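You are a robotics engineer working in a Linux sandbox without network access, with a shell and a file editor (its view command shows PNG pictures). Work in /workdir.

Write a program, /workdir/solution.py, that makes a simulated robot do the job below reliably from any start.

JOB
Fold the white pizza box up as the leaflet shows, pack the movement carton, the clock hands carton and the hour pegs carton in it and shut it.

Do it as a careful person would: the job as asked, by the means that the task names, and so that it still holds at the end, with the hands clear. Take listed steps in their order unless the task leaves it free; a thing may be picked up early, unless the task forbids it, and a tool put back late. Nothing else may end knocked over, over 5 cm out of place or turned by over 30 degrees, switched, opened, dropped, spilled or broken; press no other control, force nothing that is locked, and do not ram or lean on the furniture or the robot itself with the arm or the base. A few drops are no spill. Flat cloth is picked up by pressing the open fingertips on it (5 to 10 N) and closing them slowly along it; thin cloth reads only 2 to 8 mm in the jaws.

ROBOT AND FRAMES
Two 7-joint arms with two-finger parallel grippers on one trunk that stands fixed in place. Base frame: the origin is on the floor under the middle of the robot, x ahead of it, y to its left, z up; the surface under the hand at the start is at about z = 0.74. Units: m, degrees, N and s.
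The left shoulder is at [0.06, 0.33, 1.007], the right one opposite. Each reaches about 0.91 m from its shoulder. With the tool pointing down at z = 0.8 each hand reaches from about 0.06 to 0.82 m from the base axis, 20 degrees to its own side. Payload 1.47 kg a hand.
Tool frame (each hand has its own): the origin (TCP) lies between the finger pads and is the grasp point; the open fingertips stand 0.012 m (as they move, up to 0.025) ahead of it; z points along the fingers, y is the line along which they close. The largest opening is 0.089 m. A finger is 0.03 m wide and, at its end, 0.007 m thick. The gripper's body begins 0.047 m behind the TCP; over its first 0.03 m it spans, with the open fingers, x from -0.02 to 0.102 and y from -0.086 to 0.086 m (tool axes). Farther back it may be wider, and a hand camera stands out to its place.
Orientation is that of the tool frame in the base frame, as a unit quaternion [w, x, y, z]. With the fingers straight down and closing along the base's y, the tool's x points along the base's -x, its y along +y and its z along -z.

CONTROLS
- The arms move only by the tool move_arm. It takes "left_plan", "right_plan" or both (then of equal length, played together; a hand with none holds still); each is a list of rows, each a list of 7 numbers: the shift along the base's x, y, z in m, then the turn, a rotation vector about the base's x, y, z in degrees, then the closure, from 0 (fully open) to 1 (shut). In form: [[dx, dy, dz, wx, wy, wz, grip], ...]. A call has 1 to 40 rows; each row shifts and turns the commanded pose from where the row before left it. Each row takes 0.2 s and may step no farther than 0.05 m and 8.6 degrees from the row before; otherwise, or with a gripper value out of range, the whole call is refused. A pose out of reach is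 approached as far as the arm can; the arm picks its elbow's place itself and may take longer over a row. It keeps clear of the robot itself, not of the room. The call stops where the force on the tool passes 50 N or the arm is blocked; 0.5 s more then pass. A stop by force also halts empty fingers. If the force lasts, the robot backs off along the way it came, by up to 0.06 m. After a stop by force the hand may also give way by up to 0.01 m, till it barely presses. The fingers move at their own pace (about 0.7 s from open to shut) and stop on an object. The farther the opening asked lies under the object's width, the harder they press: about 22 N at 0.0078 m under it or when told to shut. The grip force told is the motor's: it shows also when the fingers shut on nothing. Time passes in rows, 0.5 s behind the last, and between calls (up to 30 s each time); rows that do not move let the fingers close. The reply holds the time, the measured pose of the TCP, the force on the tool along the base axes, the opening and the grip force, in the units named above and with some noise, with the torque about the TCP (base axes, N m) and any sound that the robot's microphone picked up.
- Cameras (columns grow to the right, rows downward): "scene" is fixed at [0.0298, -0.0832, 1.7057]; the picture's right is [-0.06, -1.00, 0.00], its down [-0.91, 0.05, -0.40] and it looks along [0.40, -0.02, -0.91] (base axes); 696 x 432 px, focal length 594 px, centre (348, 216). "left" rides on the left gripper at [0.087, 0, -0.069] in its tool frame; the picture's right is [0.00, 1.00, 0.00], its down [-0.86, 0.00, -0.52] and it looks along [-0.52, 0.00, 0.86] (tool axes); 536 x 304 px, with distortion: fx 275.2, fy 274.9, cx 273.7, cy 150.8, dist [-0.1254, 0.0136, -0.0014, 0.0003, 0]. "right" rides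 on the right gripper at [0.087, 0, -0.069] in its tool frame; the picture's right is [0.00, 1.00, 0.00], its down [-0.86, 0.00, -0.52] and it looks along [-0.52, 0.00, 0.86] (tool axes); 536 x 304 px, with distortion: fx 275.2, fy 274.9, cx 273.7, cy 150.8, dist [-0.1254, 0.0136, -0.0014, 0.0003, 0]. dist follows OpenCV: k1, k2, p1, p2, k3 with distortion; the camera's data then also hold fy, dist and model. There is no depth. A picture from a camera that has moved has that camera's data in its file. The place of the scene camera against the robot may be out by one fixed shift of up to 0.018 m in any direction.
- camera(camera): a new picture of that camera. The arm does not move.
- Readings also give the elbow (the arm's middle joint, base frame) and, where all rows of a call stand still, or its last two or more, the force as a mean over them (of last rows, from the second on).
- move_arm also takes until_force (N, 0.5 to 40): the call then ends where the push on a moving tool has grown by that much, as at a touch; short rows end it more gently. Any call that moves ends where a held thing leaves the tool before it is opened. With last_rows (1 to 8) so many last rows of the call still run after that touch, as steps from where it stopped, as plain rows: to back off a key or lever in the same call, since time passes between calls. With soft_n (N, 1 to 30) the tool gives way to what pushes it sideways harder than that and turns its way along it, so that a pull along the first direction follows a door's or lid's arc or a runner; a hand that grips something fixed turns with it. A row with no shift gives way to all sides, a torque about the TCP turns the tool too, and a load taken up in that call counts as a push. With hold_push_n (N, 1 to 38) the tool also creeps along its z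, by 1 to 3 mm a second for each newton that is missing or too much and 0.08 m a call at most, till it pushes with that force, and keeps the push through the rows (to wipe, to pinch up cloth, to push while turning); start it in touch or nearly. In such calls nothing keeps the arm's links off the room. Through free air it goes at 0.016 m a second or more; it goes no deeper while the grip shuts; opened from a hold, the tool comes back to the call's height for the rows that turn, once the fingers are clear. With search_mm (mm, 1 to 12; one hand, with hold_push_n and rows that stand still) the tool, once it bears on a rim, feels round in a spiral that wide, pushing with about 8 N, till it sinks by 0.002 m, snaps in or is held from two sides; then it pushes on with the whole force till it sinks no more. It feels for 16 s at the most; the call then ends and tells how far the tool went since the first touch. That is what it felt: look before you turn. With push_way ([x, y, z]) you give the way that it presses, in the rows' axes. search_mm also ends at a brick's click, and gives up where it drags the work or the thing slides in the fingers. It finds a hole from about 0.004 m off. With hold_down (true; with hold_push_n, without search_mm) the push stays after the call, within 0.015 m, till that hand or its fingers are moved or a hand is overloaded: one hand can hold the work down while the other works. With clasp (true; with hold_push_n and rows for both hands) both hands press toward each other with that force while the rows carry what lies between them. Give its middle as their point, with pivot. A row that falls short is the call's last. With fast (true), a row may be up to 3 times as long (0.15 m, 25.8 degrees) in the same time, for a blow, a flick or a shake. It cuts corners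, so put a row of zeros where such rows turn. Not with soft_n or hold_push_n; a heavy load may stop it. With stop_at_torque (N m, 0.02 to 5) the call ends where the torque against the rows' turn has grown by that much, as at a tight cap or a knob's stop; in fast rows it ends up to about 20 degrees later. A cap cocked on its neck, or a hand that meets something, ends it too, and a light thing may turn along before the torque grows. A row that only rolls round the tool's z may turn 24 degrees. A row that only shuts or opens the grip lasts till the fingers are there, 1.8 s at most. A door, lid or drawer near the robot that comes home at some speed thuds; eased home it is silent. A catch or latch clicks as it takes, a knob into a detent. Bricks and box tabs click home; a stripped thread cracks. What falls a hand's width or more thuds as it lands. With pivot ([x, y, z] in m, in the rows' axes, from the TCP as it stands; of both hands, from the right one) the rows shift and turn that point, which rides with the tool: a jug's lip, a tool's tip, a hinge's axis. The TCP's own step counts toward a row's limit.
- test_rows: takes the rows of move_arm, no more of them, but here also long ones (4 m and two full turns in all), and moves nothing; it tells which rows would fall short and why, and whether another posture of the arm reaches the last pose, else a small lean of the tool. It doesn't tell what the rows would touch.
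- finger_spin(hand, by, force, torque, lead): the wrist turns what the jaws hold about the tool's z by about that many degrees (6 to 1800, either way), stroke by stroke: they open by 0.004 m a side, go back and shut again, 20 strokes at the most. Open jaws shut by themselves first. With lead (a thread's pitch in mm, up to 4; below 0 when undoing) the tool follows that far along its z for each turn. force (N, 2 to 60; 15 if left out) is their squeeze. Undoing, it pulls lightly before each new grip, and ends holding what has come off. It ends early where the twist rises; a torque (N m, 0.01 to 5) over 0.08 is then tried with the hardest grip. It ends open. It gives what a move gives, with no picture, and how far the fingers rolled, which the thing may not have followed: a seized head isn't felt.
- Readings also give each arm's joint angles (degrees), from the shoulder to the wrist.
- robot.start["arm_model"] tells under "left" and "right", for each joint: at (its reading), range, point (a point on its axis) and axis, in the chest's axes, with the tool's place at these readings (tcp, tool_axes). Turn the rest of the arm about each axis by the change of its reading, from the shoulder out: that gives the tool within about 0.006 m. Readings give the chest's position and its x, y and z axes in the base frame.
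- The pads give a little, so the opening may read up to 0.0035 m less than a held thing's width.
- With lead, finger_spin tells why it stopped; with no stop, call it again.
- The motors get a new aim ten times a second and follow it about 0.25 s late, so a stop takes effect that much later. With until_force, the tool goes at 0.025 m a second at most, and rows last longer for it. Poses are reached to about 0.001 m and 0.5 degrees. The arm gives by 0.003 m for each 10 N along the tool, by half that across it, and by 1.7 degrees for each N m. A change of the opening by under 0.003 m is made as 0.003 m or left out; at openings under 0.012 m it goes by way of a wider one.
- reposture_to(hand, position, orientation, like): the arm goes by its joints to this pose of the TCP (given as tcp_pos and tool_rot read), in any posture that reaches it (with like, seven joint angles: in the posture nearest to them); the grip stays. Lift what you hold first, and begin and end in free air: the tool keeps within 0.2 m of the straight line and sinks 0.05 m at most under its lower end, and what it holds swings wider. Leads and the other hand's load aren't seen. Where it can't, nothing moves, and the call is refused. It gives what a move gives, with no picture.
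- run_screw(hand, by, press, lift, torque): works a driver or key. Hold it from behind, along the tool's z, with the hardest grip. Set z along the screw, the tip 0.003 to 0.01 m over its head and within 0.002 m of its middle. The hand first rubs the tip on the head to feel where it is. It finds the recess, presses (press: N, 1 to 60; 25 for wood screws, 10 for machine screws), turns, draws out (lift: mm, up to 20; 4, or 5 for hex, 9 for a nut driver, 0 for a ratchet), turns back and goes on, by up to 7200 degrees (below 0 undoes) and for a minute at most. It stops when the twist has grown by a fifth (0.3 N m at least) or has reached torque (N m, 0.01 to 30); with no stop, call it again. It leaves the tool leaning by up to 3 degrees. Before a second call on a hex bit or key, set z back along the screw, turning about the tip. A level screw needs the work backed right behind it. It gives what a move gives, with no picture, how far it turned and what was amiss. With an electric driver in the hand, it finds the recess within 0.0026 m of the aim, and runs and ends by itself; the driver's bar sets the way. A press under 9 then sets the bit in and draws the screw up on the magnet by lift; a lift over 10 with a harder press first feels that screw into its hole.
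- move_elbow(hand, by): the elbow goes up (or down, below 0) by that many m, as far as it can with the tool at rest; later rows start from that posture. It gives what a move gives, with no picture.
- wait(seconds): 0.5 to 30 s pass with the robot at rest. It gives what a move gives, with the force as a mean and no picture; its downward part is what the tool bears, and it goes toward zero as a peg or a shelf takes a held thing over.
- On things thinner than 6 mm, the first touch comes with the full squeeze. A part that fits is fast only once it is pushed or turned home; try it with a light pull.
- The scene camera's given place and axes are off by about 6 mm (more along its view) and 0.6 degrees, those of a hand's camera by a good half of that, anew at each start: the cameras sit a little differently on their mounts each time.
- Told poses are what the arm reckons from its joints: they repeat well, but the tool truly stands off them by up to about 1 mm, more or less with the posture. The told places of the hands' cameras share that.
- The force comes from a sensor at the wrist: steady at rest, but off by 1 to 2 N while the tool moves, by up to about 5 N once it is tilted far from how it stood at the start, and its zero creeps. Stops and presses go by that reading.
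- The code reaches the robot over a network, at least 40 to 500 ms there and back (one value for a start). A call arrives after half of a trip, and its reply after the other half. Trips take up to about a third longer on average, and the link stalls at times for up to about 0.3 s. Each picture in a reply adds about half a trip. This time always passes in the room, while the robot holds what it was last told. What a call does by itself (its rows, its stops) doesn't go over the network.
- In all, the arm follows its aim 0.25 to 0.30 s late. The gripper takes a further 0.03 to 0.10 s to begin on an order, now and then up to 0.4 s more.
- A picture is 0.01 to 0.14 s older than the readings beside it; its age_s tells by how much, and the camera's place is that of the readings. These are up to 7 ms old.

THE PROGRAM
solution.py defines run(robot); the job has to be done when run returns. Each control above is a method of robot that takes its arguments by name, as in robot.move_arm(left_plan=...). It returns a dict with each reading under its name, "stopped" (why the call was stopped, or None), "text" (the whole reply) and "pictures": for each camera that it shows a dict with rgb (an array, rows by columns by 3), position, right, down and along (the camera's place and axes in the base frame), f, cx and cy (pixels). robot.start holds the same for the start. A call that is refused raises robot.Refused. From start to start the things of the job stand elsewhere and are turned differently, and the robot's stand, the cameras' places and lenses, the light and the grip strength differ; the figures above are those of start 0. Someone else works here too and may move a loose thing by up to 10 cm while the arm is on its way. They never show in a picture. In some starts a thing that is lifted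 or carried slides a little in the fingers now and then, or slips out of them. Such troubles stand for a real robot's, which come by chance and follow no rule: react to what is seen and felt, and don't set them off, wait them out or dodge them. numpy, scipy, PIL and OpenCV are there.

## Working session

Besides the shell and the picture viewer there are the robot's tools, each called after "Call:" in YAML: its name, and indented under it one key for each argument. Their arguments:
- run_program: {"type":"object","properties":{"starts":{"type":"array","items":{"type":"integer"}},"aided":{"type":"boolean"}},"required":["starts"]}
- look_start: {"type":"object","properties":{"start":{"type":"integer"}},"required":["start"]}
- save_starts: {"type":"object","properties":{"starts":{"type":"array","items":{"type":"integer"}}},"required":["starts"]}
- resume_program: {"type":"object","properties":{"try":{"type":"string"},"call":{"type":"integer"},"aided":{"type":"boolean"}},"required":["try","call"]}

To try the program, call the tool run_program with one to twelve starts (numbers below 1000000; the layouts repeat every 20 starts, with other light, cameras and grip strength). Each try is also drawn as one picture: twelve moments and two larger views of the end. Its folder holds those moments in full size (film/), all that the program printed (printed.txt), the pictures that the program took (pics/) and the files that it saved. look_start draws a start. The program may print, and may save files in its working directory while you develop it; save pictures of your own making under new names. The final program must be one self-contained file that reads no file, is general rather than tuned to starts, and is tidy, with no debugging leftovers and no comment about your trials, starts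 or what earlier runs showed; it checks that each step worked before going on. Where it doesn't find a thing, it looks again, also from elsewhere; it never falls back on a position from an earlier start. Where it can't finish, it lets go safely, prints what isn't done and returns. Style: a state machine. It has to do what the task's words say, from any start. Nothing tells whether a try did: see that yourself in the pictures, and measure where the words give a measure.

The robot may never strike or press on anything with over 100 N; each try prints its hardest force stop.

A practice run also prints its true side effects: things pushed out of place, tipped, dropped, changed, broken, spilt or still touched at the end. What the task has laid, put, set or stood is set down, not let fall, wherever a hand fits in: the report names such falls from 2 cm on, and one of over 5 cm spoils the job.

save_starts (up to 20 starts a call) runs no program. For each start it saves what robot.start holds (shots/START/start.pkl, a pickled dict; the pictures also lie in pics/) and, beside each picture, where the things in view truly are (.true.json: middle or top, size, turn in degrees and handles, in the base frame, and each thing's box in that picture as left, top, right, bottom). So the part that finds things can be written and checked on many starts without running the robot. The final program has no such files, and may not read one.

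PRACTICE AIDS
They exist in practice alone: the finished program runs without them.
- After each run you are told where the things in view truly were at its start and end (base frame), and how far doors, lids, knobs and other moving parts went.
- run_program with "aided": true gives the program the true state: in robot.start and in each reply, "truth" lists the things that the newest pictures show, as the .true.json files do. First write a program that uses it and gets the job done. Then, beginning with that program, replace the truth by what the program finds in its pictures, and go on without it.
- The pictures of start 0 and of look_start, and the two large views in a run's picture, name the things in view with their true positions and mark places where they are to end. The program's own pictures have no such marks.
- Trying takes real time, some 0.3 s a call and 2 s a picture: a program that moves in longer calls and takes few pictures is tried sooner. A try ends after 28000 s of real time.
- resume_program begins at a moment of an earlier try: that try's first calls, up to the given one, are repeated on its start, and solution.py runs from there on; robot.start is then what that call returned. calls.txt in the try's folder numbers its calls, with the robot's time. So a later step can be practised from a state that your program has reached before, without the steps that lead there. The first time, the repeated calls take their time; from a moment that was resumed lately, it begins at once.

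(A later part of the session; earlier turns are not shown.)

```bash
cd /workdir; cat src/i_job.py
```

```text
# ---------------------------------------------------------------- both hands at the box

class Job:
    """The robot, and all that is believed about the things on the table."""

    def __init__(self, robot):
        self.robot, self.reply = robot, robot.start
        self.box = self.around = None
        self.guesses = self.possible = []
        self.cartons, self.packed, self.failed_grips = {}, [], []
        self.lost = False
        self.tries, self.false_alarms = 1, 0
        self.clicks = 0
        self.hands = [Hand(self, "left"), Hand(self, "right")]
        self.planner = Planner(self)

    def call(self, method, **arguments):
        self.reply = getattr(self.robot, method)(**arguments)
        self.clicks += str(self.reply.get("heard")).count("click")
        return self.reply

    def rest_pose(self, hand):
        return Pose.of_tip((330, 500 * hand.side, 220), tool_axes(heading(32 * hand.side)), 0)

    def fly(self, goals):
        goals = {hand: goal for hand, goal in goals.items() if not hand.is_near(goal)}
        for hand in goals:
            hand.unflip(self.rest_pose(hand))
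        for hand, poses in self.planner.routes(goals):
            hand.play(poses, step=48, swing=8.4)
            hand.raise_elbow()

    def park(self, *hands):
        self.fly({hand: self.rest_pose(hand) for hand in hands})

    def high_views(self):
        views, y = [], (160, 210, 270)[self.tries % 3]
        for x, lean in ((340, 20), (380, 0), (430, -20)):
            self.fly({hand: Pose.of_tip((x, y * hand.side, 310), tool_axes(heading(190 * hand.side), X, lean), 0)
                      for hand in self.hands})
            views += [hand.view() for hand in self.hands]
        return views

    def view_pose(self, hand, spot, camera):
        """A pose over a spot in the world, or as near as the arm gets; camera counts from the
        arm's own direction."""
        bearing, far = hand.bearing(spot), np.clip(np.linalg.norm((spot - hand.shoulder)[:2]), 300, 640)
        tip = (*(hand.shoulder + far * heading(bearing))[:2], spot[2])
        return Pose.of_tip(tip, tool_axes(heading(bearing + camera)), 0)

    def expect(self, guesses):
        """Name the ways in which creases may stand after the work that now begins."""
        self.guesses = self.possible = guesses

    def read(self, views):
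        """Bring the belief about the box up to date. Guesses are kept till views decide them. Views
        that miss the box are passed over once it has been found again and again where it was."""
        box, lead = read_box(views, self.box, self.guesses)
        self.lost = box is None and self.false_alarms < 2
        if self.lost:
            raise Trouble("the box is not where it was")
        self.box, self.guesses = box or self.box, self.guesses if lead < 4 else []
        return views

    def look(self, *hands):
        return self.read([hand.view() for hand in hands])

    def inspect(self, hand):
        """Look at the box; while creases stay in doubt, look at them from other sides too."""
        views, start = self.look(hand), hand.now
        for swing in (80, -80, 40, -40, 130, -130):
            if self.guesses and len(views) < 3:
                spot = self.box.outlines()[NAMES.index(next(iter(self.guesses[0])))].mean(0)
                camera = heading_of(start.axes[:, 0]) + swing
                pose = Pose.of_tip((*spot[:2], max(spot[2] + 90, 140)), tool_axes(heading(camera)), hand.opening)
                if self.planner.clearance(hand, pose) > 5:
                    self.fly({hand: pose})
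                    views = self.read(views + [hand.view()])
        self.guesses = []

    @property
    def unpacked(self):
        return [carton for carton in CARTONS if carton.name not in self.packed]

    def note_cartons(self, views):
        for carton in self.unpacked:
            sighting = find_carton(views, self.box, carton)
            if sighting:
                self.cartons[carton.name] = sighting

    def find_again(self):
        views, last, lost = self.high_views(), self.box, self.lost
        if read_box(views, last, self.guesses)[0] is None:
            self.box = find_box(views, last) or last
        self.read(views)
        self.false_alarms += lost and np.linalg.norm(self.box.place - last.place) < 5

    def slide_box(self, place):
        """Take the box by a side that stands, or press on it while none does, and slide it to a place."""
        sides = [(99 * out[0], y, 30) for side, out in SIDES for y in (-45, 0, 45)
                 if self.box.angles[f"{side} side"] > 70]
        choices = []
        for hand, camera, lean in itertools.product(self.hands, (Y, -Y), (0, 20, -20)):
            for spot in sides or [(0, y, 3 + FINGER_HALF * abs(sin(lean))) for y in (0, -60, -120)]:
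                pose = Pose.of_tip(spot, tool_axes(camera, Y, lean), 36 if sides else 80)
                choices.append(Choice(hand, [pose], abs(lean) / 4, None))
        margins = self.planner.margins_of(choices, np.array([self.box.place, place])).min(0)
        hand, (pose,), *_ = choices[np.argmax(margins.clip(max=AMPLE) - [c.cost for c in choices])]
        self.park(hand.other)
        self.fly({hand: withdrawn(pose).in_world(self.box.place)})
        self.look(hand)
        if sides:
            hand.move([withdrawn(pose, 65)])
            hand.lower_to(pose)
            hand.move([pose.opened(0)] * 4)
        else:
            hand.come_down_on(pose)
            hand.press(18, 2)
        start, change = hand.aim, place - self.box.place
        change[2] = wrap(change[2])
        path = [start.in_world(self.box.place + share * change) for share in np.linspace(0, 1, 6)[1:]]
        hand.play(path, step=10, swing=3)
        self.box = self.box.but(place=place)
        if sides:
            hand.move([hand.aim.opened(pose.opening)] * 3)
        hand.lift_off()
        self.look(hand)

    def is_free(self, pose, passing):
        """Whether a hand at a pose in box axes keeps off all that stands up, also while creases
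        pass these angles."""
        balls = arm_balls(*pose, pose.tcp, pose.tcp)[:HAND]
        boxes = [self.box.but(angles, (0, 0, 0)) for angles in [{}, *passing]]
        return all((box.distance(balls) - RADII[:HAND]).min() > 8 for box in boxes)

    def works(self, ways, poses_of):
        """Each hand with each way to do a piece of work."""
        return [Choice(hand, [raised(poses[0]), *poses], 0, way)
                for way in ways for poses in [poses_of(way)] for hand in self.hands]

    def holds(self, spots, passing):
        """Each way to hold the box down at one of the spots while creases pass these angles."""
        choices = []
        stances = list(itertools.product(range(0, 360, 30), (12, 24, 35), (1, -1)))
        for (rank, spot), (way, lean, side) in itertools.product(enumerate(spots), stances):
            pose = press_at((*spot, 3), tool_axes(heading(way + 90 * side), heading(way), lean))
            if self.is_free(pose, passing):
                choices += [Choice(hand, [withdrawn(pose), pose], lean / 8 + rank / 2, None) for hand in self.hands]
        return choices

    def arrange(self, works, holds):
        """Plan a piece of work, and slide the box to where it can be done."""
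        for _ in range(4):
            plan = self.planner.best(works, holds)
            if plan.margin < -15:
                break
            if plan.place is self.box.place:
                return plan
            self.slide_box(plan.place)
        raise Trouble("there is no room to work")

    def prepare(self, works, holds, force):
        """Hold the box down with one hand and bring the other over its work."""
        if not holds:
            raise Trouble("there is no spot to hold the box by")
        plan = self.arrange(works, holds)
        self.fly({choice.hand: choice.poses[0].in_world(self.box.place) for choice in (plan.hold, plan.work)})
        self.look(*self.hands)
        if np.linalg.norm((self.box.place - plan.place)[:2]) > 25:
            raise Trouble("the box has moved")
        plan.hold.hand.hold(plan.hold.poses[1], force)
        self.inspect(plan.work.hand)
        self.fly({plan.work.hand: plan.work.poses[0].in_world(self.box.place)})
        return plan.work.hand, plan.work.detail

    def let_go(self):
        for hand in self.hands:
            if hand.holding:
                hand.lift_off()

    def back_off(self):
        """Take both hands off the work, the holding one last. One that is hemmed in goes again."""
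        for hand in 2 * sorted(self.hands, key=lambda hand: hand.holding):
            try:
                hand.retreat()
            except (Trouble, self.robot.Refused) as trouble:
                print(f"backing off: {trouble}")


# ---------------------------------------------------------------- the steps
#
# Each step does its work, looks at the result and says whether it is good. It may be entered
# again at any time, and then goes on from what it sees.

def spread(name, low, high):
    return [{name: angle} for angle in range(low, high + 1, 4)]


def pull_free(job, hidden):
    """Slide the blank out from under whatever hides its outline. False if nothing lies on it."""
    hidden = hidden[job.around.room(hidden)[1] < 16]
    if len(hidden) < 6:
        return False
    job.around.add([hidden[np.linalg.norm(hidden - point, axis=1) < 150] for point in hidden])
    places = job.planner.free_places()
    if len(places):
        job.slide_box(places[np.linalg.norm((places - job.box.place) * (1, 1, 4), axis=1).argmin()])
    return len(places) > 0


def survey(job):
    """Find the blank and all around it, and calibrate the hand cameras on the blank's outline."""
    job.box = job.around = None
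    for hand in job.hands:
        hand.mount[:] = 0
    high = job.high_views()
    job.box = find_box(high)
    if job.box is None:
        return False
    job.around, low = Surroundings(high, job.box), []
    for camera in (100, 0, -100):
        job.fly({hand: job.view_pose(hand, to_world(job.box.place, vec(0, y, 150)), camera * hand.side)
                 for hand, y in zip(job.hands, (120, -240))})
        low += [hand.view() for hand in job.hands]
    views = high + low
    job.box = fit_box(views, job.box, {}, (14, 10, 7, 4, 2.5, 2.5), mounts=[hand.mount for hand in job.hands])
    job.around = Surroundings(high, job.box)
    job.note_cartons(views)
    if any(share_seen(group, job.box) < 0.55 for group in (high, low[0::2], low[1::2])):
        return False
    return job.tries > 4 or not pull_free(job, hidden_outline(views, job.box))


def raise_flap(job, name, hinge, out, length, spots, goal, most):
    """Crease a side, a wing or the lid's flap till it rests at about the goal angle."""
    def poses(flap):
        return [flap.ready_pose(FLAP_SCOOP), flap.arc_pose(50), flap.arc_pose(100), flap.press_pose(15),
                flap.press_pose(150 if most else 80)]

    def check():
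        hand.move([raised(flap.press_pose(15))])
        job.inspect(hand)
        job.fly({hand: raised(flap.press_pose(15)).in_world(job.box.place)})

    ears = EARS.get(name, ())
    guesses = [guess | dict.fromkeys(ears, bend)
               for guess in spread(name, 0, 120) for bend in ((0, -18, -35) if ears else (0,))]
    hand, flap = job.prepare(job.works([Flap(hinge, out, length, side) for side in (1, -1)], poses),
                             job.holds(spots, [{name: angle} for angle in (60, 100, 125, 155)]), 30)
    bent = min(100, 50 + goal)
    if job.box.angles[name] < 25:
        job.expect(guesses)
        lift_flap(hand, flap, FLAP_SCOOP._replace(force=7 + 1.5 * min(job.tries, 4)), job.box.angles[name], bent)
        check()
    bent = np.clip(bent, *(job.box.angles[name] / SET_SHARE + vec(6, 34)))
    for _ in range(3):
        if not 25 < job.box.angles[name] < goal - 4:
            break
        job.expect(guesses)
        bent = overbend(hand, flap, min(bent + (goal - job.box.angles[name]) / SET_SHARE, 168), most)
        check()
    return job.box.angles[name] > goal - 7


def raise_side(job, side, out):
    spots = [(x * out[0], y) for y in (0, 35, -35) for x in (0, -20, -40)]
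    return raise_flap(job, f"{side} side", 96.5 * out, out, 49.1, spots, 86, 30)


def raise_wing(job, side, out):
    spots = [(x * out[0], y) for y in (-215, -180) for x in (-35, 0)]
    return raise_flap(job, f"{side} wing", 92 * out - 247 * Y, out, 39.4, spots, 95, 15)


def raise_lid_flap(job):
    return raise_flap(job, "flap", -314 * Y, -Y, 40, [(0, -200), (0, -175), (0, -155)], 45, 15)


def fold_ear(job, name, across, end):
    side = PANELS[name].parent
    spots = [(x * across[0], y * end[1]) for x, y in ((0, -20), (0, -50), (-40, -50))]
    hand, ear = job.prepare(
        job.works([Ear(across, end, camera) for camera in (X, Y, -X, -Y)],
                  lambda ear: [ear.pose(angle) for angle in (-55, 20, 90, 155)]),
        job.holds(spots, [{name: angle} for angle in (90, 125, 155)]), 18)
    if job.box.angles[name] < 78:
        job.expect([guess | {side: job.box.angles[side] - sag} for guess in spread(name, -38, 120) for sag in (0, 6)])
        turn_ear_in(hand, ear, job.box.angles[name] - 28, min(150 + 5 * job.tries, 165))
        hand.move([raised(ear.pose(45))])
        job.inspect(hand)
    return job.box.angles[name] > 74


def strip_guesses():
    """How the strip may lie: flat, creased, curled, caught on the floor or locked."""
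    def strip(wall, top, inner):
        return {"front wall": wall, "wall top": top, "inner wall": inner}

    return ([strip(0, 0, 0), strip(90, 90, 90) | SQUARED, strip(90, 76, 103) | SQUARED]
            + [strip(wall, top, 2) for wall in range(10, 51, 5) for top in (12, 21, 30, 39)]
            + [strip(wall, *knee) for wall in (44, 50, 56) for knee in ((54, 28), (54, 42), (50, 60), (35, 65))])


def fold_front_wall(job):
    """Raise the front wall, roll the inner wall over the ears and lock its two tabs in the floor."""
    def poses(strip):
        return [strip.ready_pose(STRIP_SCOOP), strip.knee_pose(88, 48, 0, 12),
                strip.curl_pose(89, 174).shifted(-15 * Y), strip.wall_pose(46, 67),
                strip.jaw_pose(90, 15), strip.jaw_pose(180, -12, 72)]

    def wall():
        return job.box.angles["front wall"]

    def check():
        over = Pose.of_tip((0, 130, 150), strip.axes(0), hand.opening)
        hand.move([over])
        job.inspect(hand)
        job.fly({hand: over.in_world(job.box.place)})

    hand, strip = job.prepare(job.works([Strip(91.5 * Y, Y, 101.1, side) for side in (-1, 1)], poses),
                              job.holds([(0, -55), (35, -50), (-35, -50)], []), 30)
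    if wall() < 25:
        job.expect(strip_guesses())
        crease_strip(hand, strip, STRIP_SCOOP._replace(force=5 + 2 * min(job.tries, 4)))
        check()
    if 25 <= wall() < 75:
        job.expect(strip_guesses())
        curl_strip(hand, strip)
        roll_strip(hand, strip)
        check()
    if wall() < 75:
< truncated lines 332-366 >
... fingers at a pose in world axes keep from the walls and from the other cartons."""
    points = np.array([pose.tip((x, side * (pose.opening / 2 + out), -back))
                       for out, back in FINGER_PROFILE for x in (-15, -5, 5, 15) for side in (1, -1)])
    gaps, low = [job.box.distance(points).min() - HALF_CARD], points[:-8]
    for other in CARTONS:
        if other is not carton and other.name in job.cartons:
            place, _, size, *_ = job.cartons[other.name]
            packed = other.name in job.packed
            local = to_local(other.spot, to_local(job.box.place, low)) if packed else to_local(place, low)
            gaps.append((abs(local) - size / 2)[:, :2].max(1).min())
    return min(gaps)


def symmetry(carton):
    return 90 if carton.size[0] == carton.size[1] else 180


def packings(job):
    """Ways to pack the first carton in the list that the fingers can get down beside."""
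    judged = []
    for carton, quarter, spare, hand in itertools.product(job.unpacked, range(4), (16, 7), job.hands):
        seen, rank = job.cartons[carton.name], job.unpacked.index(carton)
        place, width = seen.place + 90 * quarter * Z, seen.size[1 - quarter % 2]
        failures = sum(np.linalg.norm(wrap(place - failed, 180)) < 8 for failed in job.failed_grips)
        for pose, cost in grips(seen, quarter, spare) if width < FULL_OPENING - 10 else []:
            cost += 12 * max(3 - finger_room(job, carton, pose), 0) + 10 * width / seen.size[1] - spare
            cost += 60 * rank + 25 * failures - min(job.planner.reach(hand, [withdrawn(pose), pose]), AMPLE)
            judged.append((cost, 90 * quarter, Pick(carton, hand, place, width, spare, pose)))
    judged.sort(key=lambda entry: entry[0])
    least, _, first = judged[0]
    carton, choices = first.carton, {}
    for cost, turned, pick in judged:
        for angle in range(turned % symmetry(carton), 360, symmetry(carton)):
            if pick.carton is carton and cost < least + 30:
                poses = [grip_pose(carton.spot + angle * Z, height, pick.width - 3) for height in (HOVER, 5.5)]
                choices.setdefault((pick.hand, angle), Choice(pick.hand, poses, cost - least, pick))
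    return list(choices.values())


def sight(job, carton, views, *floor):
    """Where the views show a carton. If they do not, it has to be searched for."""
    job.cartons[carton.name] = find_carton(views, job.box, carton, *floor)
    if job.cartons[carton.name] is None:
        del job.cartons[carton.name]
        raise Trouble(f"the {carton.name} is not in view")
    return job.cartons[carton.name]


def search_cartons(job):
    """Look for the cartons from high up, and from nearer by at one that seems to lie askew."""
    views = job.read(job.high_views())
    job.note_cartons(views)
    for carton in job.unpacked:
        seen = find_askew(views, job.box, carton)
        if seen and (seen.askew or carton.name not in job.cartons):
            hand = min(job.hands, key=lambda hand: np.linalg.norm(seen.middle - hand.shoulder))
            for camera in (100, 0, -100):
                job.fly({hand: job.view_pose(hand, vec(*seen.place[:2], 170), camera)})
                views.append(hand.view())
            seen = find_askew(views, job.box, carton) or seen
            job.cartons[carton.name] = seen if seen.askew else seen._replace(tilt=np.zeros(3))
        if carton.name not in job.cartons:
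            raise Trouble(f"the {carton.name} is not in view")


def take_askew_carton(job, pick):
    """Grip a carton that lies askew. Gives the pose of that grip, and by how much (tool axes) the
    carton's lowest edge hangs off where a flat one's would be."""
    carton, hand, place, width, _, grip = pick
    last = job.cartons.pop(carton.name)
    job.fly({hand: withdrawn(grip, HOVER + 20)})
    seen = find_askew([hand.view()], job.box, carton, last)
    if seen is None or np.linalg.norm(seen.middle - last.middle) > 12:
        raise Trouble(f"the {carton.name} has moved")
    hand.play([withdrawn(grip, last.corners[:, 2].max() + 15)])
    hand.play([grip], step=4, until_force=3)
    if np.linalg.norm(hand.now.tcp - grip.tcp) > 7:
        job.failed_grips.append(place)
        hand.play([withdrawn(grip)])
        raise Trouble(f"the fingers did not get down beside the {carton.name}")
    grip = Pose.of_tip(hand.now.tip() + Z, grip.axes, width - 3)
    hand.play([grip.opened(hand.opening)] + [grip] * 4)
    if not hand.grips(width):
        raise Trouble(f"the fingers missed the {carton.name}")
    corners = (last.corners - grip.tip()) @ grip.axes
    along, _, down = corners[corners[:, 2].argmax()]
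    to_end = math.copysign(last.size[:2].sum() - width, along - corners[:, 0].mean()) / 2
    return grip, vec(along - to_end, 0, max(down - 2.5, 1))


def take_carton(job, pick):
    """Look at the carton, feel for what it lies on, look once more and grip it. Gives the pose of that grip."""
    def follow(views, *floor):
        change = sight(job, carton, views, *floor).place - place
        change[2] = wrap(change[2], 90)
        if np.linalg.norm(change) > 18:
            raise Trouble(f"the {carton.name} has moved")
        return place + change

    carton, hand, place, width, spare, _ = pick
    job.fly({hand: grip_pose(place, HOVER, width + spare)})
    views = [hand.view()]
    job.note_cartons(views)
    place = follow(views)
    _, floor, size, *_ = job.cartons[carton.name]
    hand.play([grip_pose(place, height, width + spare) for height in (HOVER, max(floor + size[2] + 25, 60))])
    hand.play([grip_pose(place, floor - 14, width + spare)], step=4, until_force=3)
    if hand.now.tip()[2] > floor + 7:
        job.failed_grips.append(place)
        hand.retreat()
        sight(job, carton, [hand.view()])
        raise Trouble(f"the fingers did not get down beside the {carton.name}")
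    floor = hand.now.tip()[2]
    grip = grip_pose(follow([hand.view()], floor, 1.5), floor + 2.5, width - 3)
    hand.play([grip.opened(hand.opening)] + [grip] * 4)
    del job.cartons[carton.name]
    if not hand.grips(width):
        raise Trouble(f"the fingers missed the {carton.name}")
    return grip


def carry(job, pick, goal, hang=0):
    """Take the held carton just over the box's walls to a pose in world axes, allow for how it
    lies in the fingers, and lower it till it rests on something. True if that is about the goal."""
    hand, height = pick.hand, 68 + 1.5 * hang
    _, route = job.planner.route(hand, hand.world_aim(), hand.roll(), raised(goal, height), hand.other.balls(), height)
    hand.play(route, carrying=True)
    held = not hang and find_carton([hand.view()], job.box, pick.carton, 65, 4)
    if held and held.floor > 45:
        along = goal.axes[:, 0]
        goal = goal.shifted(along * np.clip((hand.now.tip() - held.place * (1, 1, 0)) @ along, -25, 25))
        hand.play([raised(goal, height)], carrying=True)
    if not hand.play([goal.shifted(15 * Z)], step=8, until_force=3, carrying=True) or hand.reading("force")[2] < 1:
        hand.play([goal.shifted(-7 * Z)], step=3, until_force=2, carrying=True)
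    return hand.now.tip()[2] < goal.tip()[2] + 13


def note_packed(job, carton):
    """Count a carton as packed if it was seen lying flat at its spot in the box."""
    seen = job.cartons[carton.name]
    along, across, _ = to_local(carton.spot, to_local(job.box.place, seen.middle))
    turned = wrap(seen.place[2] - job.box.place[2] - carton.spot[2], symmetry(carton))
    there = abs(along) < 9 and abs(across) < 6 and abs(turned) < 8 and not seen.askew
    if there:
        job.packed.append(carton.name)
    return there


def pack(job):
    """Take the next carton from where it lies and set it down at its spot in the box."""
    if job.tries > 2 or any(carton.name not in job.cartons for carton in job.unpacked):
        search_cartons(job)
        if any(note_packed(job, carton) for carton in job.unpacked):
            return True
    plan = job.arrange(packings(job), [])
    pick = carton, hand, _, width, *_ = plan.work.detail
    job.park(hand.other)
    job.fly({hand: plan.work.poses[0].opened(0).in_world(job.box.place)})
    job.look(hand)
    if job.cartons[carton.name].askew:
        grip, droop = take_askew_carton(job, pick)
    else:
        grip, droop = take_carton(job, pick), np.zeros(3)
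    goal = plan.work.poses[1].in_world(job.box.place)
    try:
        placed = carry(job, pick, goal.shifted(-goal.axes @ droop), droop[2])
    except Trouble:
        if not hand.grips(width):
            raise
        placed = False
    if not placed:
        carry(job, pick, grip, droop[2])
    hand.move([hand.aim.opened(width + 12)] * 3)
    hand.move([raised(hand.aim)])
    sight(job, carton, job.look(hand) if placed else [hand.view()], 3)
    return note_packed(job, carton)


def floor_holds(job, lift):
    """Ways for the left hand to hold the packed box down by its floor, between the cartons, while the lid rises."""
    poses = [press_at((-20, y, 3), tool_axes(heading(camera), Y, lean))
             for y in (0, 15, 30) for lean in (12, 18, 24, 30) for camera in range(30, 151, 15)]
    return [Choice(job.hands[0], [withdrawn(pose), pose], 0, None) for pose in poses
            if job.is_free(pose, [dict(zip(("back wall", "lid"), back_and_lid(lift)))])]


def lid_guesses(job):
    """How the lid may stand: sprung back, held over the box, or with its flap tucked in."""
    flap = min(job.box.angles["flap"], 66)
    return [{"lid": lid, "back wall": back, "flap": bent} for back, lid, bent in (
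        [(back, lid, flap) for back in range(0, 61, 2) for lid in range(0, back + 1, 12)]
        + [(90, lid, flap) for lid in range(24, 77, 4)] + [(87, lid, 89) for lid in (78, 83, 88, 93)])]


def lid_lift(job):
    return job.box.angles["back wall"] + job.box.angles["lid"]


def crease_back_wall(job):
    flap = job.box.angles["flap"]
    works = job.works((X, -X), lambda camera: [hook_pose(camera, lift, flap) for lift in (0, 35, 70, 100)])
    hand, camera = job.prepare(works, floor_holds(job, 100), 18)
    if lid_lift(job) < 15:
        job.expect(lid_guesses(job))
        hook_lid(hand, camera, flap, min(5 + 5 * job.tries, 25))
        job.inspect(hand)
    return lid_lift(job) > 15


def tuck_lid_in(job):
    """One hand pushes the lid over and then backs the box; the other tucks the flap in."""
    def check(angles):
        job.box = job.box.but(angles)
        job.guesses = [guess for guess in job.possible if "flap" in angles or guess["lid"] < 77]
        job.look(front)
        if abs(lid_lift(job) - angles["back wall"] - angles["lid"]) > 12:
            raise Trouble("the lid did not follow the hand")

    front, back = job.hands
    behind = Pose.of_tip((0, -340, 220), tool_axes(-Y), 0)
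    ready = Pose.of_tip((0, -380, 170), tool_axes(-Y, -Y, 42), 0)
    job.prepare([Choice(back, [behind, ready, raise_pose(24), raise_pose(127), stop_pose(-94, 7)], 0, None)],
                floor_holds(job, 127), 18)
    job.expect(lid_guesses(job))
    lift = lid_lift(job) - ramp(lid_lift(job), (30, 90), (8, 16))
    back.move([ready, shove_pose(*back_and_lid(lift), ramp(lift, (40, 90), (42, 30)), -25)])
    back.move([raise_pose(lift)], step=20)
    back.move([raise_pose(angle) for angle in np.linspace(lift, 127, 22)[1:]])
    front.move([withdrawn(front.aim, 75)], step=20)
    front.move(sweep(front.aim, FRONT_VIEW, 0))
    back.move([lower_pose(lid) for lid in np.linspace(37, 66, 12)[1:]], step=10)
    flap = job.box.angles["flap"]
    job.box = job.box.but(place=job.box.place + 4 * heading(job.box.place[2] + 90))
    check({"back wall": 90, "lid": 66})
    back.move([lower_pose(66)], step=5)
    front.move([catch_pose(X, flap).shifted(25 * Z)])
    front.move([catch_pose(X, flap + 5)], step=6)
    back.shift(vec(0, -20, 20), step=10)
    back.move([stop_pose(-135, 80), stop_pose(-118, 8)])
    back.move([stop_pose(-94, 7)], step=5)
    stations = np.array([(68, flap + 3), (70.5, 78), (73, 100), (75, 120), (80, 118)])
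    front.move([tuck_pose(X, *between) for a, b in zip(stations, stations[1:]) for between in np.linspace(a, b, 5)[1:]])
    front.shift(vec(0, 16, 3), step=4)
    front.shift(60 * Z, step=10)
    front.move([FRONT_VIEW])
    check({"back wall": 87, "lid": 84, "flap": 89})
    back.shift(vec(0, -30, 20), step=10)
    back.move([raised(back.aim)])


def shut_lid(job):
    """Tuck the lid's flap in, press the lid home and see that it stays."""
    front = job.hands[0]
    if job.guesses:
        job.find_again()
    if lid_lift(job) < 165:
        tuck_lid_in(job)
    job.expect(lid_guesses(job))
    job.fly({front: Pose.of_tip((0, 58, 150), tool_axes(X), 0).in_world(job.box.place)})
    front.move([Pose.of_tip((0, 58, 90), tool_axes(X), 0)])
    front.move([Pose.of_tip((0, 60, 51.5), tool_axes(X), 0)], step=4, until_force=12)
    job.call("wait", seconds=3)
    front.shift(100 * Z, step=20)
    views = [front.view()]
    front.move([FRONT_VIEW])
    job.read(views + [front.view()])
    return lid_lift(job) > 176


def rest(job):
    job.park(*job.hands)
    return True


# ---------------------------------------------------------------- the state machine

State = namedtuple("State", "name step arguments")
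SIDES, ENDS = (("near", -X), ("far", X)), (("front", Y), ("back", -Y))
STATES = [
    State("find the things", survey, ()),
    *(State(f"raise the {side} side", raise_side, (side, out)) for side, out in SIDES),
    *(State(f"turn in the {side} {end} ear", fold_ear, (f"{side} {end} ear", across, way))
      for end, way in ENDS for side, across in SIDES),
    State("fold and lock the front wall", fold_front_wall, ()),
    *(State(f"raise the {side} wing", raise_wing, (side, out)) for side, out in SIDES),
    State("raise the lid's flap", raise_lid_flap, ()),
    *(State(f"pack the {nth} carton", pack, ()) for nth in ("first", "second", "third")),
    State("crease the back wall", crease_back_wall, ()),
    State("shut the lid", shut_lid, ()),
    State("take the hands away", rest, ()),
]
MOST_TRIES = 8


def attempt(job, state):
    """Run a state once. True if it reached its goal; either way the hands end off the box."""
    try:
        if job.lost:
            job.find_again()
        done = state.step(job, *state.arguments)
        job.let_go()
        return done
    except (Trouble, job.robot.Refused, np.linalg.LinAlgError) as trouble:
        print(f"{state.name}: {trouble}")
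        job.back_off()
        return False


def run(robot):
    job, index = Job(robot), 0
    while index < len(STATES) and job.tries <= MOST_TRIES:
        if attempt(job, STATES[index]):
            index, job.tries, job.false_alarms, job.planner = index + 1, 1, 0, Planner(job)
            job.expect([])
        else:
            job.tries, job.guesses = job.tries + 1, job.possible
    if index < len(STATES):
        print("Not done:", ", ".join(state.name for state in STATES[index:]))
    else:
        print("The box is folded, packed and shut.")
```

```bash
cd /workdir; cat src/f_hand.py src/b_box.py; cat dev/hook.py
```

```text
# ---------------------------------------------------------------- moving a hand

JOINT_STIFFNESS = vec(1500, 1500, 1000, 1000, 1000, 800, 800)
TOOL_GIVE = vec(0.15, 0.15, 0.3)
REST_POSTURE = [-32, -20, 0, 130, 0, 45, 0]
MOST_BEND = 29  # an arm that gives by much more than this counts as blocked


class Hand:
    """One arm. play() takes poses in world axes; everything else is in the box's axes."""

    def __init__(self, job, name):
        self.job, self.name = job, name
        self.model = job.robot.start["arm_model"][name]
        self.chest = vec(*job.robot.start["chest position"]) * 1000 - TABLE
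        self.shoulder = self.chest + vec(*self.model["point"][1]) * 1000
        self.side = np.sign(self.shoulder[1])
        self.mount = np.zeros(8)
        self.opening = min(self.told.opening, FULL_OPENING)
        self.holding = False

    @property
    def other(self):
        return next(hand for hand in self.job.hands if hand is not self)

    def reading(self, key):
        return np.array(self.job.reply[f"{self.name}_{key}"], float)

    @property
    def told(self):
        axes = Rotation.from_quat(np.roll(self.reading("tool_rot"), -1)).as_matrix()
        return Pose(self.reading("tcp_pos") * 1000 - TABLE, axes, float(self.reading("width")) * 1000)

    @property
    def now(self):
        return self.told.shifted(vec(*self.mount[6:], 0))

    def is_near(self, pose):
        return (np.linalg.norm(pose.tcp - self.now.tcp) < 12 and pose.opening == self.opening
                and np.linalg.norm(turn_of(pose.axes @ self.now.axes.T)) < 4)

    def grips(self, width):
        return abs(self.told.opening - width) < 5 and self.reading("grasp_force") > 4

    def joints(self):
        """A point on each joint's axis and that axis, as the arm stands."""
        axes, origin, points, ways = np.eye(3), self.chest, [], []
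        for angle, at, point, axis in zip(self.reading("joint angles"), self.model["at"],
                                          np.array(self.model["point"]) * 1000, unit(np.array(self.model["axis"]))):
            points.append(axes @ point + origin)
            ways.append(axes @ axis)
            axes = axes @ turn(axis, angle - at)
            origin = points[-1] - axes @ point
        return np.array(points), np.array(ways)

    def balls(self):
        points = self.joints()[0]
        return arm_balls(*self.now, points[5], points[3])

    def roll(self):
        aside = (self.joints()[0][5] - self.now.tcp) @ self.now.axes
        return heading_of(-aside)

    def raise_elbow(self):
        """The elbow drifts aside as the arm moves; bring it back up, where plans take it to be."""
        if np.linalg.norm(arm_posture(self.shoulder, *self.now[:2])[1] - self.joints()[0][3]) > 50:
            self.job.call("move_elbow", hand=self.name, by=0.2)

    def unflip(self, pose):
        """If the wrist has flipped over, draw the hand back and take the arm by its joints to a pose
        in the posture that plans take it to have."""
        if abs(wrap(self.roll() - arm_posture(self.shoulder, *self.now[:2])[2])) < 85:
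            return
        with contextlib.suppress(Trouble):
            high = raised(self.world_aim(), 230)
            self.play([high, high.shifted(X * min(0, 330 - high.tcp[0]))])
        self.job.call("reposture_to", hand=self.name, position=((pose.tcp + TABLE) / 1000).tolist(),
                      orientation=np.roll(Rotation.from_matrix(pose.axes).as_quat(), 1).tolist(), like=REST_POSTURE)

    def bearing(self, point):
        return heading_of(point - self.shoulder)

    def compliance(self):
        """The mm that the tool gives for each N on it, in world axes."""
        points, ways = self.joints()
        levers, axes = np.cross(ways, self.now.tip() - points).T, self.now.axes
        return 1.05 * ((levers / JOINT_STIFFNESS) @ levers.T / 1000 + (axes * TOOL_GIVE) @ axes.T)

    def world_aim(self):
        """The commanded pose: where the tool would stand if nothing pushed it."""
        force = self.reading("force")
        bend = self.compliance() @ force if np.linalg.norm(force) > 1.6 else 0
        return self.now.shifted(-bend).opened(self.opening)

    def play(self, poses, step=40, swing=8, start=None, carrying=False, **options):
        """Move through poses in rows of at most step mm and swing degrees, as steps from start if
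        that is given. True if the move ended at a touch that was asked for."""
        last, rows = start or self.world_aim(), []
        for pose in poses:
            shift, rotation = pose.tcp - last.tcp, turn_of(pose.axes @ last.axes.T)
            count = max(1, math.ceil(max(np.linalg.norm(shift) / step, np.linalg.norm(rotation) / swing) - 1e-6))
            grip = np.clip(1 - pose.opening / FULL_OPENING, 0, 1)
            rows += [[*map(float, [*shift / count / 1000, *rotation / count, grip])]] * count
            last = pose
        self.opening, self.holding = last.opening, options.get("hold_down", False)
        while rows:
            reply = self.job.call("move_arm", **{f"{self.name}_plan": rows[:40]}, **options)
            stopped = reply["stopped"] or ""
            short = "".join(reply[key] for key in reply if "out of reach" in key)
            if short or "blocked" in stopped:
                self.job.planner.shun(self, last, "other arm" in short)
                raise Trouble(f"the {self.name} hand fell short in {short}" if short else stopped)
            if "as was asked" in stopped:
                return True
            if stopped and (carrying or "left the tool" not in stopped):
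                raise Trouble(stopped)
            rows = rows[int(re.search(r"row (\d+)", stopped).group(1)) if stopped else 40:]
        return False

    @property
    def place(self):
        return self.job.box.place

    @property
    def pose(self):
        return self.now.in_local(self.place)

    @property
    def aim(self):
        return self.world_aim().in_local(self.place)

    @property
    def force(self):
        return self.reading("force") @ turn(Z, self.place[2])

    def give(self, force):
        axes = turn(Z, self.place[2])
        return axes.T @ self.compliance() @ axes @ force

    def move(self, poses, start=None, push=None, **options):
        """Move through poses; with push, the hand also creeps on till it pushes with that force."""
        if push is not None:
            options.update(hold_push_n=float(np.linalg.norm(push)),
                           push_way=[*map(float, turn(Z, self.place[2]) @ unit(push))])
        return self.play([pose.in_world(self.place) for pose in poses],
                         start=start and start.in_world(self.place), **options)

    def shift(self, by, **options):
        return self.move([self.aim.shifted(by)], **options)

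    def lower_to(self, pose):
        """Come down to a pose that should be in free air, ready to stop on anything in the way."""
        for _ in range(2):
            if not self.move([pose], step=10, until_force=6):
                return
        raise Trouble(f"the {self.name} hand met something on its way down")

    def touch_down(self, pose, force=3, step=3):
        """Feel for the surface that the hand should meet at a pose. A moving arm may read a force
        in free air, so a touch well above the pose only counts if it comes again and again."""
        for _ in range(4):
            if not self.move([pose.shifted(-9 * Z)], step=step, until_force=force):
                raise Trouble(f"the {self.name} hand felt nothing under it")
            if self.pose.tcp[2] < pose.tcp[2] + 2:
                return
        raise Trouble(f"the {self.name} hand met something on its way down")

    def come_down_on(self, pose):
        self.move([withdrawn(pose, 65)])
        self.lower_to(withdrawn(pose, 18))
        self.touch_down(pose, force=4, step=4)

    def press(self, force, rows, **options):
        """Press straight down from a touch. Creeping all the way up to a force overshoots, so most
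        of it is built up by bending the arm."""
        way, force = -unit(self.give(Z)), min(force, MOST_BEND / np.linalg.norm(self.give(Z)))
        for share in (0.4, 0.9):
            self.shift(self.give(-Z * max(share * force - self.force[2], 0)), step=4)
        self.move([self.aim] * rows, push=-force * way[2] * way, **options)

    def hold(self, pose, force):
        """Press the box down with the fingertips and keep pressing."""
        self.come_down_on(pose)
        self.press(force, 3, hold_down=True)

    def lift_off(self):
        """Take the push off before drawing back, so that nothing is dragged along."""
        pose = self.now.opened(self.opening)
        self.play([pose, pose, pose.shifted(8 * Z), withdrawn(pose.shifted(8 * Z))])

    def retreat(self):
        """Let go of whatever the hand was doing, and take it up out of the way."""
        if self.holding:
            self.lift_off()
        elif self.now.tip()[2] < HOVER - 10:
            pose = self.now.opened(self.opening)
            if self.opening < self.now.opening - 3:
                pose = pose.opened(min(self.now.opening + 12, FULL_OPENING))
                self.play([pose] * 3)
            self.play([raised(pose)], step=15)

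    def view(self):
        picture = self.job.robot.camera(camera=self.name)["pictures"][self.name]
        balls = np.vstack([np.column_stack([hand.balls(), RADII]) for hand in self.job.hands])
        return View(picture, self.mount, balls, self.job.around)


# ---------------------------------------------------------------- the box's shape

HALF_CARD = 1.5
Panel = namedtuple("Panel", "parent hinge out outline cuts")


def make_panels():
    """Panels of the flat blank, parents first. An outline is convex; its first edge is the
    hinge, and cuts lists the edges that are cut rather than creased."""
    panels = {}

    def add(name, parent, out, outline, cuts):
        points = np.array([(x, y, HALF_CARD) for x, y in outline])
        panels[name] = Panel(parent, (points[0] + points[1]) / 2, out, points, cuts)

    def strip(y0, half0, y1, half1):
        return [(-half0, y0), (half0, y0), (half1, y1), (-half1, y1)]

    add("base", None, Y, strip(-91.6, 96.5, 91.5, 96.5), ())
    add("front wall", "base", Y, strip(91.5, 96.5, 140.5, 96.5), (1, 3))
    add("wall top", "front wall", Y, strip(140.5, 94.3, 147.6, 94.3), ())
    add("inner wall", "wall top", Y, strip(147.6, 93.8, 192.8, 91), (1, 2, 3))
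    add("back wall", "base", -Y, strip(-91.6, 96.5, -140.7, 96.5), (1, 3))
    add("lid", "back wall", -Y, strip(-140.7, 92, -314, 92), ())
    add("flap", "lid", -Y, strip(-314, 86, -354, 75), (1, 2, 3))
    for side, s in (("far", 1), ("near", -1)):
        def mirrored(*outline):
            return [(s * x, y) for x, y in outline]
        add(f"{side} side", "base", s * X,
            mirrored((96.5, -88), (96.5, 88), (145.5, 88), (145.5, -88)), (2,))
        add(f"{side} front ear", f"{side} side", Y,
            mirrored((99, 88), (143.4, 88), (143.4, 129), (134, 146.7), (99, 146.7)), (1, 2, 3, 4))
        add(f"{side} back ear", f"{side} side", -Y,
            mirrored((99, -88), (143.4, -88), (143.4, -129), (134, -146.7), (99, -146.7)),
            (1, 2, 3, 4))
        add(f"{side} wing", "lid", s * X,
            mirrored((92, -148), (92, -307), (131.4, -292), (131.4, -191), (120, -170), (107, -155)),
            (1, 2, 3, 4, 5))
    return panels


PANELS = make_panels()
NAMES = list(PANELS)
EARS = {f"{side} side": (f"{side} front ear", f"{side} back ear") for side in ("near", "far")}
SQUARED = dict.fromkeys(("front wall", "near side", "far side", "near front ear", "far front ear"), 89.5)


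def outline_tables():
    """Each panel's edges as half planes, and evenly spread sample points along them."""
    most = max(len(panel.outline) for panel in PANELS.values())
    normals, limits = np.zeros((len(NAMES), most, 3)), np.full((len(NAMES), most), 1e6)
    samples = []
    for i, panel in enumerate(PANELS.values()):
        for k, (a, b) in enumerate(zip(panel.outline, np.roll(panel.outline, -1, 0))):
            out = unit(np.cross(b - a, Z))
            out *= np.sign(out @ (a - panel.outline.mean(0)))
            normals[i, k], limits[i, k] = out, out @ a
            count = int(np.linalg.norm(b - a) / 6)
            samples += [(i, a + (b - a) * j / count, out, k in panel.cuts) for j in range(1, count)]
    panels, points, outs, cuts = map(np.array, zip(*samples))
    tabs = (points[:, 1] > 192) & (abs(abs(points[:, 0]) - 53) < 17)
    return normals, limits, panels, points + np.outer(tabs, 3.2 * Y), outs, cuts


EDGE_NORMALS, EDGE_LIMITS, SAMPLE_PANEL, SAMPLE_POINT, SAMPLE_OUT, SAMPLE_CUT = outline_tables()


class Box:
    """The box as it is believed to be: its place and the angle of each crease."""

    def __init__(self, place, angles=None):
        self.place = vec(*place)
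        self.angles = dict.fromkeys(NAMES[1:], 0.0) | (angles or {})

    def but(self, angles=(), place=None):
        return Box(self.place if place is None else place, self.angles | dict(angles))

    def frames(self):
        """Per panel, the turn and shift that take flat blank coordinates to the world."""
        frames = {"base": (turn(Z, self.place[2]), vec(*self.place[:2], 0))}
        for name, angle in self.angles.items():
            panel = PANELS[name]
            axes, origin = frames[panel.parent]
            fold = turn(np.cross(panel.out, Z), angle)
            frames[name] = (axes @ fold, origin + axes @ (panel.hinge - fold @ panel.hinge))
        return tuple(map(np.array, zip(*frames.values())))

    def points(self, panels=SAMPLE_PANEL, flat=SAMPLE_POINT):
        axes, origins = self.frames()
        return np.einsum("nij,nj->ni", axes[panels], flat) + origins[panels]

    def shifts(self, other):
        """How far each sample point lies from the same one of another box."""
        return np.linalg.norm(self.points() - other.points(), axis=1)

    def outlines(self):
        return [panel.outline @ axes.T + origin
                for panel, axes, origin in zip(PANELS.values(), *self.frames())]

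    def hits(self, eye, targets, grow=0.0):
        """For each ray and panel, how far beyond its target the ray meets the panel (or inf)."""
        axes, origins = self.frames()
        start = np.einsum("pji,pj->pi", axes, eye - origins)[:, None]
        ways = unit(targets - eye) @ axes
        far = (HALF_CARD - start[..., 2]) / (ways[..., 2] + 1e-9)
        spots = start + far[..., None] * ways
        inside = (spots @ EDGE_NORMALS.transpose(0, 2, 1) < EDGE_LIMITS[:, None] + grow).all(-1)
        return np.where(inside & (far > 0), far - np.linalg.norm(targets - eye, axis=1), np.inf).T

    def in_shade(self, eye, targets):
        """Whether rays end on a part of the box that is steep or has another part over it."""
        hits = self.hits(eye, targets)
        far, met = hits.min(1), np.isfinite(hits.min(1))
        spots = targets + unit(targets - eye) * np.where(met, far - 10, 0)[:, None]
        steep = abs(self.frames()[0][hits.argmin(1), 2, 2]) < 0.3
        return met & (steep | (self.hits(vec(*self.place[:2], 1e5), spots).min(1) < 0))

    def distance(self, points):
        """Roughly how far each point is from the nearest panel that stands up."""
        axes, origins = self.frames()
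        standing = [outline[:, 2].max() > 12 for outline in self.outlines()]
        flat = (points.reshape(1, -1, 3) - origins[:, None]) @ axes
        beside = (flat @ EDGE_NORMALS.transpose(0, 2, 1) - EDGE_LIMITS[:, None]).max(-1).clip(0)
        gaps = np.hypot(beside, flat[..., 2] - HALF_CARD)[standing]
        return gaps.min(0, initial=1e3).reshape(points.shape[:-1])




# ================================================================ DEV HOOK
import pickle, base64, time, traceback, zlib
np.set_printoptions(precision=1, suppress=True, linewidth=220)
_LOG=[]
def log(*a):
    if not _LOG: _LOG.append(open('log.txt','w'))
    _LOG[0].write(' '.join(str(x) for x in a)+'\n'); _LOG[0].flush()
_print=print
def print(*a): log('PRINT',*a); _print(*a)
def _name(n): return n.replace('white pizza box ','').replace('left','far').replace('right','near').replace('lid wing','wing').replace('lid flap','flap')
def _short(n): return ''.join(w[0] for w in n.split()) if ' ' in n and n!='far wing' else {'far wing':'fwi'}.get(n,n)
class Spy:
    def __init__(s,robot):
        s.r=robot; s.start=robot.start; s.Refused=robot.Refused; s.n=OPT.get('call',0); s.T={}; s.fresh={}; s.job=None; s.t=0; s.looks=0
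        if 'left_tcp_pos' not in s.start: s.start={**s.start,**robot.wait(seconds=0.5)}; s.n+=1
    def __getattr__(s,m):
        def f(**k):
            rep=getattr(s.r,m)(**k); s.n+=1
            for t in rep.get('truth') or []:
                s.T[_name(t['name'])]=t; s.fresh[_name(t['name'])]=t
            if m=='camera': return rep
            s.t=rep.get('time',s.t)
            job=s.job; job.reply=rep
            fr=[x.name for x in traceback.extract_stack()[:-1] if x.name not in('call','play','move','shift','f','_mv2')][-1]
            t=f"  [{s.n}] {s.t:.0f} {fr}"
            for h in job.hands:
                if h.name+'_plan' in k or (m!='move_arm' and h.now.tip()[2]<100):
                    p,F=(h.pose,h.force) if job.box else (h.now,h.reading('force'))
                    t+=f" {h.name[0]}{p.tip()} F{F} w{p.opening:.0f}"+(f" mean {np.linalg.norm(rep[h.name+'_mean force']):.0f}" if 'hold_push_n' in k and h.name+'_mean force' in rep else '')
            if m=='move_elbow':
                h=[h for h in job.hands if h.name==k['hand']][0]; t+=f" {h.name} elbow off {np.linalg.norm(arm_posture(h.shoulder,*h.now[:2])[1]-h.joints()[0][3]):.0f}"
            if rep.get('stopped'): t+=' STOP '+('touch' if 'as was asked' in rep['stopped'] else rep['stopped'][:200])
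            for key in rep:
                if 'heard' in key or 'reach' in key: t+=f' {key}={rep[key]}'
            if fr!='fly' or 'STOP' in t or 'reach' in t: log(t)
            return rep
        return f
def true_box(spy,belief):
    ang={n:float(spy.T[n]['now']) for n in NAMES[1:] if n in spy.T}
    b=Box((0,0,0),belief.angles|ang); ns=[n for n in NAMES[1:] if n in spy.fresh]
    if len(ns)<3: return None
    A=b.points(np.array([NAMES.index(n) for n in ns]),np.array([PANELS[n].hinge for n in ns]))[:,:2]
    B=np.array([spy.fresh[n]['pivot'][:2] for n in ns])*1000
    w=np.array([0.05 if 'wing' in n or 'ear' in n else 1 for n in ns])[:,None]
    am,bm=(A*w).sum(0)/w.sum(),(B*w).sum(0)/w.sum(); a,c=(A-am)*w,B-bm
    yaw=math.degrees(math.atan2((a[:,0]*c[:,1]-a[:,1]*c[:,0]).sum(),(a*c).sum()))
    return b.but(place=vec(*(bm-turn(Z,yaw)[:2,:2]@am),yaw))
_View=View.__init__
def _vi(self,picture,mount,balls,around=None):
    _View(self,picture,mount,balls,around); p=dict(picture); p['rgb']=cv2.imencode('.png',p['rgb'])[1]; self.raw=(p,mount,balls,around and around.leaflet,around and around.edge)
View.__init__=_vi
_view=Hand.view
def _hv(self):
    spy=self.job.robot
    if getattr(spy,'lastview',-9)!=spy.n: spy.fresh={}
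    v=_view(self); spy.lastview=spy.n; return v
Hand.view=_hv
_read=read_box
def report(spy,box,tb,names):
    d=box.place-tb.place
    return f"err {d[0]:.1f} {d[1]:.1f} {wrap(d[2]):.2f} "+' '.join(f"{_short(n)} {box.angles[n]:.0f}/{tb.angles[n]:.0f}" for n in NAMES[1:] if n in names or abs(box.angles[n]-tb.angles[n])>4)
def read_box(views,box,guesses):
    spy=SPY[0]; t=time.process_time(); got,lead=_read(views,box,guesses); names=guesses[0] if guesses else []; t=time.process_time()-t
    tb=true_box(spy,got or box) if spy.T else None
    pickle.dump(dict(views=[v.raw for v in views],box=(box.place,box.angles),guesses=guesses,true=tb and (tb.place,tb.angles),T=spy.fresh,got=got and (got.place,got.angles)),open(f'look_{spy.n:04d}.pkl','wb'))
    if got is None: log(f' LOOK {spy.n} FAILED')
    else: log(f' LOOK {spy.n} seen {share_seen(views,got):.2f}'+(f' lead {lead:.0f}' if guesses else '')+f' moved {got.place-box.place}',report(spy,got,tb,names) if tb else ' '.join(f"{_short(n)} {got.angles[n]:.0f}" for n in names))
    return (tb,99) if OPT.get('truth') and tb else (got,lead)
_fit=fit_box
def fit_box(views,box,*a,**k):
    r=_fit(views,box,*a,**k)
    if k.get('mounts'):
        spy=SPY[0]; pickle.dump(dict(views=[v.raw for v in views],box=(box.place,box.angles),T=spy.T),open(f'survey_{spy.n:04d}.pkl','wb'))
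        log(' SEEN',[tuple(int(x.sum()) for x in edge_tally([v],r,2.5))[::-1] for v in views])
    return r
_fc=find_carton
def find_carton(views,box,carton,*floors):
    s=_fc(views,box,carton,*floors); spy=SPY[0]; t=spy.T.get(carton.name)
    pickle.dump(dict(views=[v.raw for v in views],carton=carton.name,floors=floors,box=(box.place,box.angles),T=spy.fresh),open(f'carton_{spy.n:04d}.pkl','wb'))
    log(' CARTON',spy.n,carton.name[:5],s and f'{s.place.round()} floor {s.floor:.0f} h {s.size[2]:.0f} misfit {s.misfit:.1f}',t and f"true {np.array(t['centre'])*1000-TABLE} {t['yaw']} {t['tilt']}"); return s
_fa=find_askew
def find_askew(views,box,carton,*last):
    s=_fa(views,box,carton,*last); spy=SPY[0]; t=spy.T.get(carton.name)
    pickle.dump(dict(views=[v.raw for v in views],carton=carton.name,floors=(),box=(box.place,box.angles),T=spy.fresh),open(f'carton_{spy.n:04d}.pkl','wb'))
    log(' ASKEW',spy.n,len(views),carton.name[:5],s and f'{s.middle.round()} yaw {s.place[2]:.0f} tilt {np.linalg.norm(s.tilt):.0f} h {s.size[2]:.0f} misfit {s.misfit:.1f}',t and f"true {np.array(t['centre'])*1000-TABLE} {t['yaw']} {t['tilt']}"); return s
_unflip=Hand.unflip
def _uf(self,pose):
    d=wrap(self.roll()-arm_posture(self.shoulder,*self.now[:2])[2])
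    if abs(d)>35: log(f' ROLLOFF {self.name} {d:.0f}',self.reading('joint angles').round())
    return _unflip(self,pose)
Hand.unflip=_uf
_best=Planner.best
def _describe(c):
    if c is None: return '-'
    p=c.poses[-1]; z=p.axes[:,2]
    return f"{c.hand.name} cam{math.degrees(math.atan2(p.axes[1,0],p.axes[0,0])):.0f} lean{math.degrees(math.acos(min(1,-z[2]))):.0f}@{math.degrees(math.atan2(-z[1],-z[0])):.0f} {p.tip().round()}"
def _b(self,works,holds,*a,**k):
    t=time.process_time(); p=_best(self,works,holds,*a,**k)
    log(f" PLAN margin {p.margin:.0f} box {self.job.box.place}",'' if p.place is self.job.box.place else f'-> {p.place}','work',_describe(p.work),'hold',_describe(p.hold),f'{time.process_time()-t:.1f}s'); return p
Planner.best=_b
SPY=[]
_init=Job.__init__
def _ji(self,robot):
    spy=Spy(robot); SPY.append(spy); spy.job=self; _init(self,spy)
    if OPT.get('state'):
        s=pickle.loads(zlib.decompress(base64.b64decode(OPT['state'])))
        self.box=Box(*s['box']); self.around=Surroundings.__new__(Surroundings); self.around.__dict__=s['around']; self.around.free=self.around.free.astype(np.float32)
        self.cartons={k:Sighting(*v) for k,v in s['cartons'].items()}; self.packed=s.get('packed',[]); spy.T=s['T']
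        for h,m,o in zip(self.hands,s['mounts'],s['openings']): h.mount[:]=m; h.opening=o
        STATES[:]=STATES[s['index']:]
    if 'only' in OPT: STATES[:]=[x for x in STATES if _ALL.index(x.name) in (0,11,12,13)]
    if 'last' in OPT: STATES[:]=[x for x in STATES if _ALL.index(x.name)<=OPT['last']]
Job.__init__=_ji
_ALL=[s.name for s in STATES]
def save_state(job,index):
    a=dict(job.around.__dict__); a['free']=np.round(a['free'].clip(-4,120)).astype(np.int8)
    pickle.dump(dict(index=index,call=job.robot.n,time=job.robot.t,box=(job.box.place,job.box.angles),around=a,cartons={k:tuple(v) for k,v in job.cartons.items()},T=job.robot.T,packed=job.packed,
                     mounts=[h.mount for h in job.hands],openings=[h.opening for h in job.hands],start={k:v for k,v in job.robot.start.items() if k not in('pictures','truth','text')}),open(f'state_{index:02d}.pkl','wb'))
_attempt=attempt
def attempt(job,state):
    i=_ALL.index(state.name); spy=job.robot
    log(f'STATE {i} {state.name} try {job.tries} call {spy.n} t {spy.t:.0f} {time.strftime("%H:%M:%S")}')
    try: ok=_attempt(job,state)
    except BaseException: log(traceback.format_exc()); raise
    if i==0 and job.box and job.around:
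        tb=true_box(spy,job.box) if spy.T else None
        log(' SURVEY',job.box.place,tb and report(spy,job.box,tb,[]),'edge',job.around.edge,'leaflet',job.around.leaflet,*[h.mount for h in job.hands])
    if ok: save_state(job,i+1); log(' DONE',spy.n)
    else:
        log('FAILED',state.name)
        if job.tries>=OPT.get('tries',9): job.tries=99
    return ok

def peek(job,names,cams=('scene','left','right'),tag=''):
    spy=job.robot; spy.fresh={}
    for c in cams:
        spy.camera(camera=c)
        if all(n in spy.fresh for n in names): break
    log('   TRUE',tag,*(f"{_short(n)} {spy.fresh[n]['now']:.0f}" if n in spy.fresh else f'{_short(n)} ?' for n in names))
def sync(job):
    spy=job.robot; spy.fresh={}
    for c in ('scene','left','right'): spy.camera(camera=c)
    job.box=true_box(spy,job.box) or job.box
STRIP=['front wall','wall top','inner wall','near side','far side','near front ear','far front ear']
```

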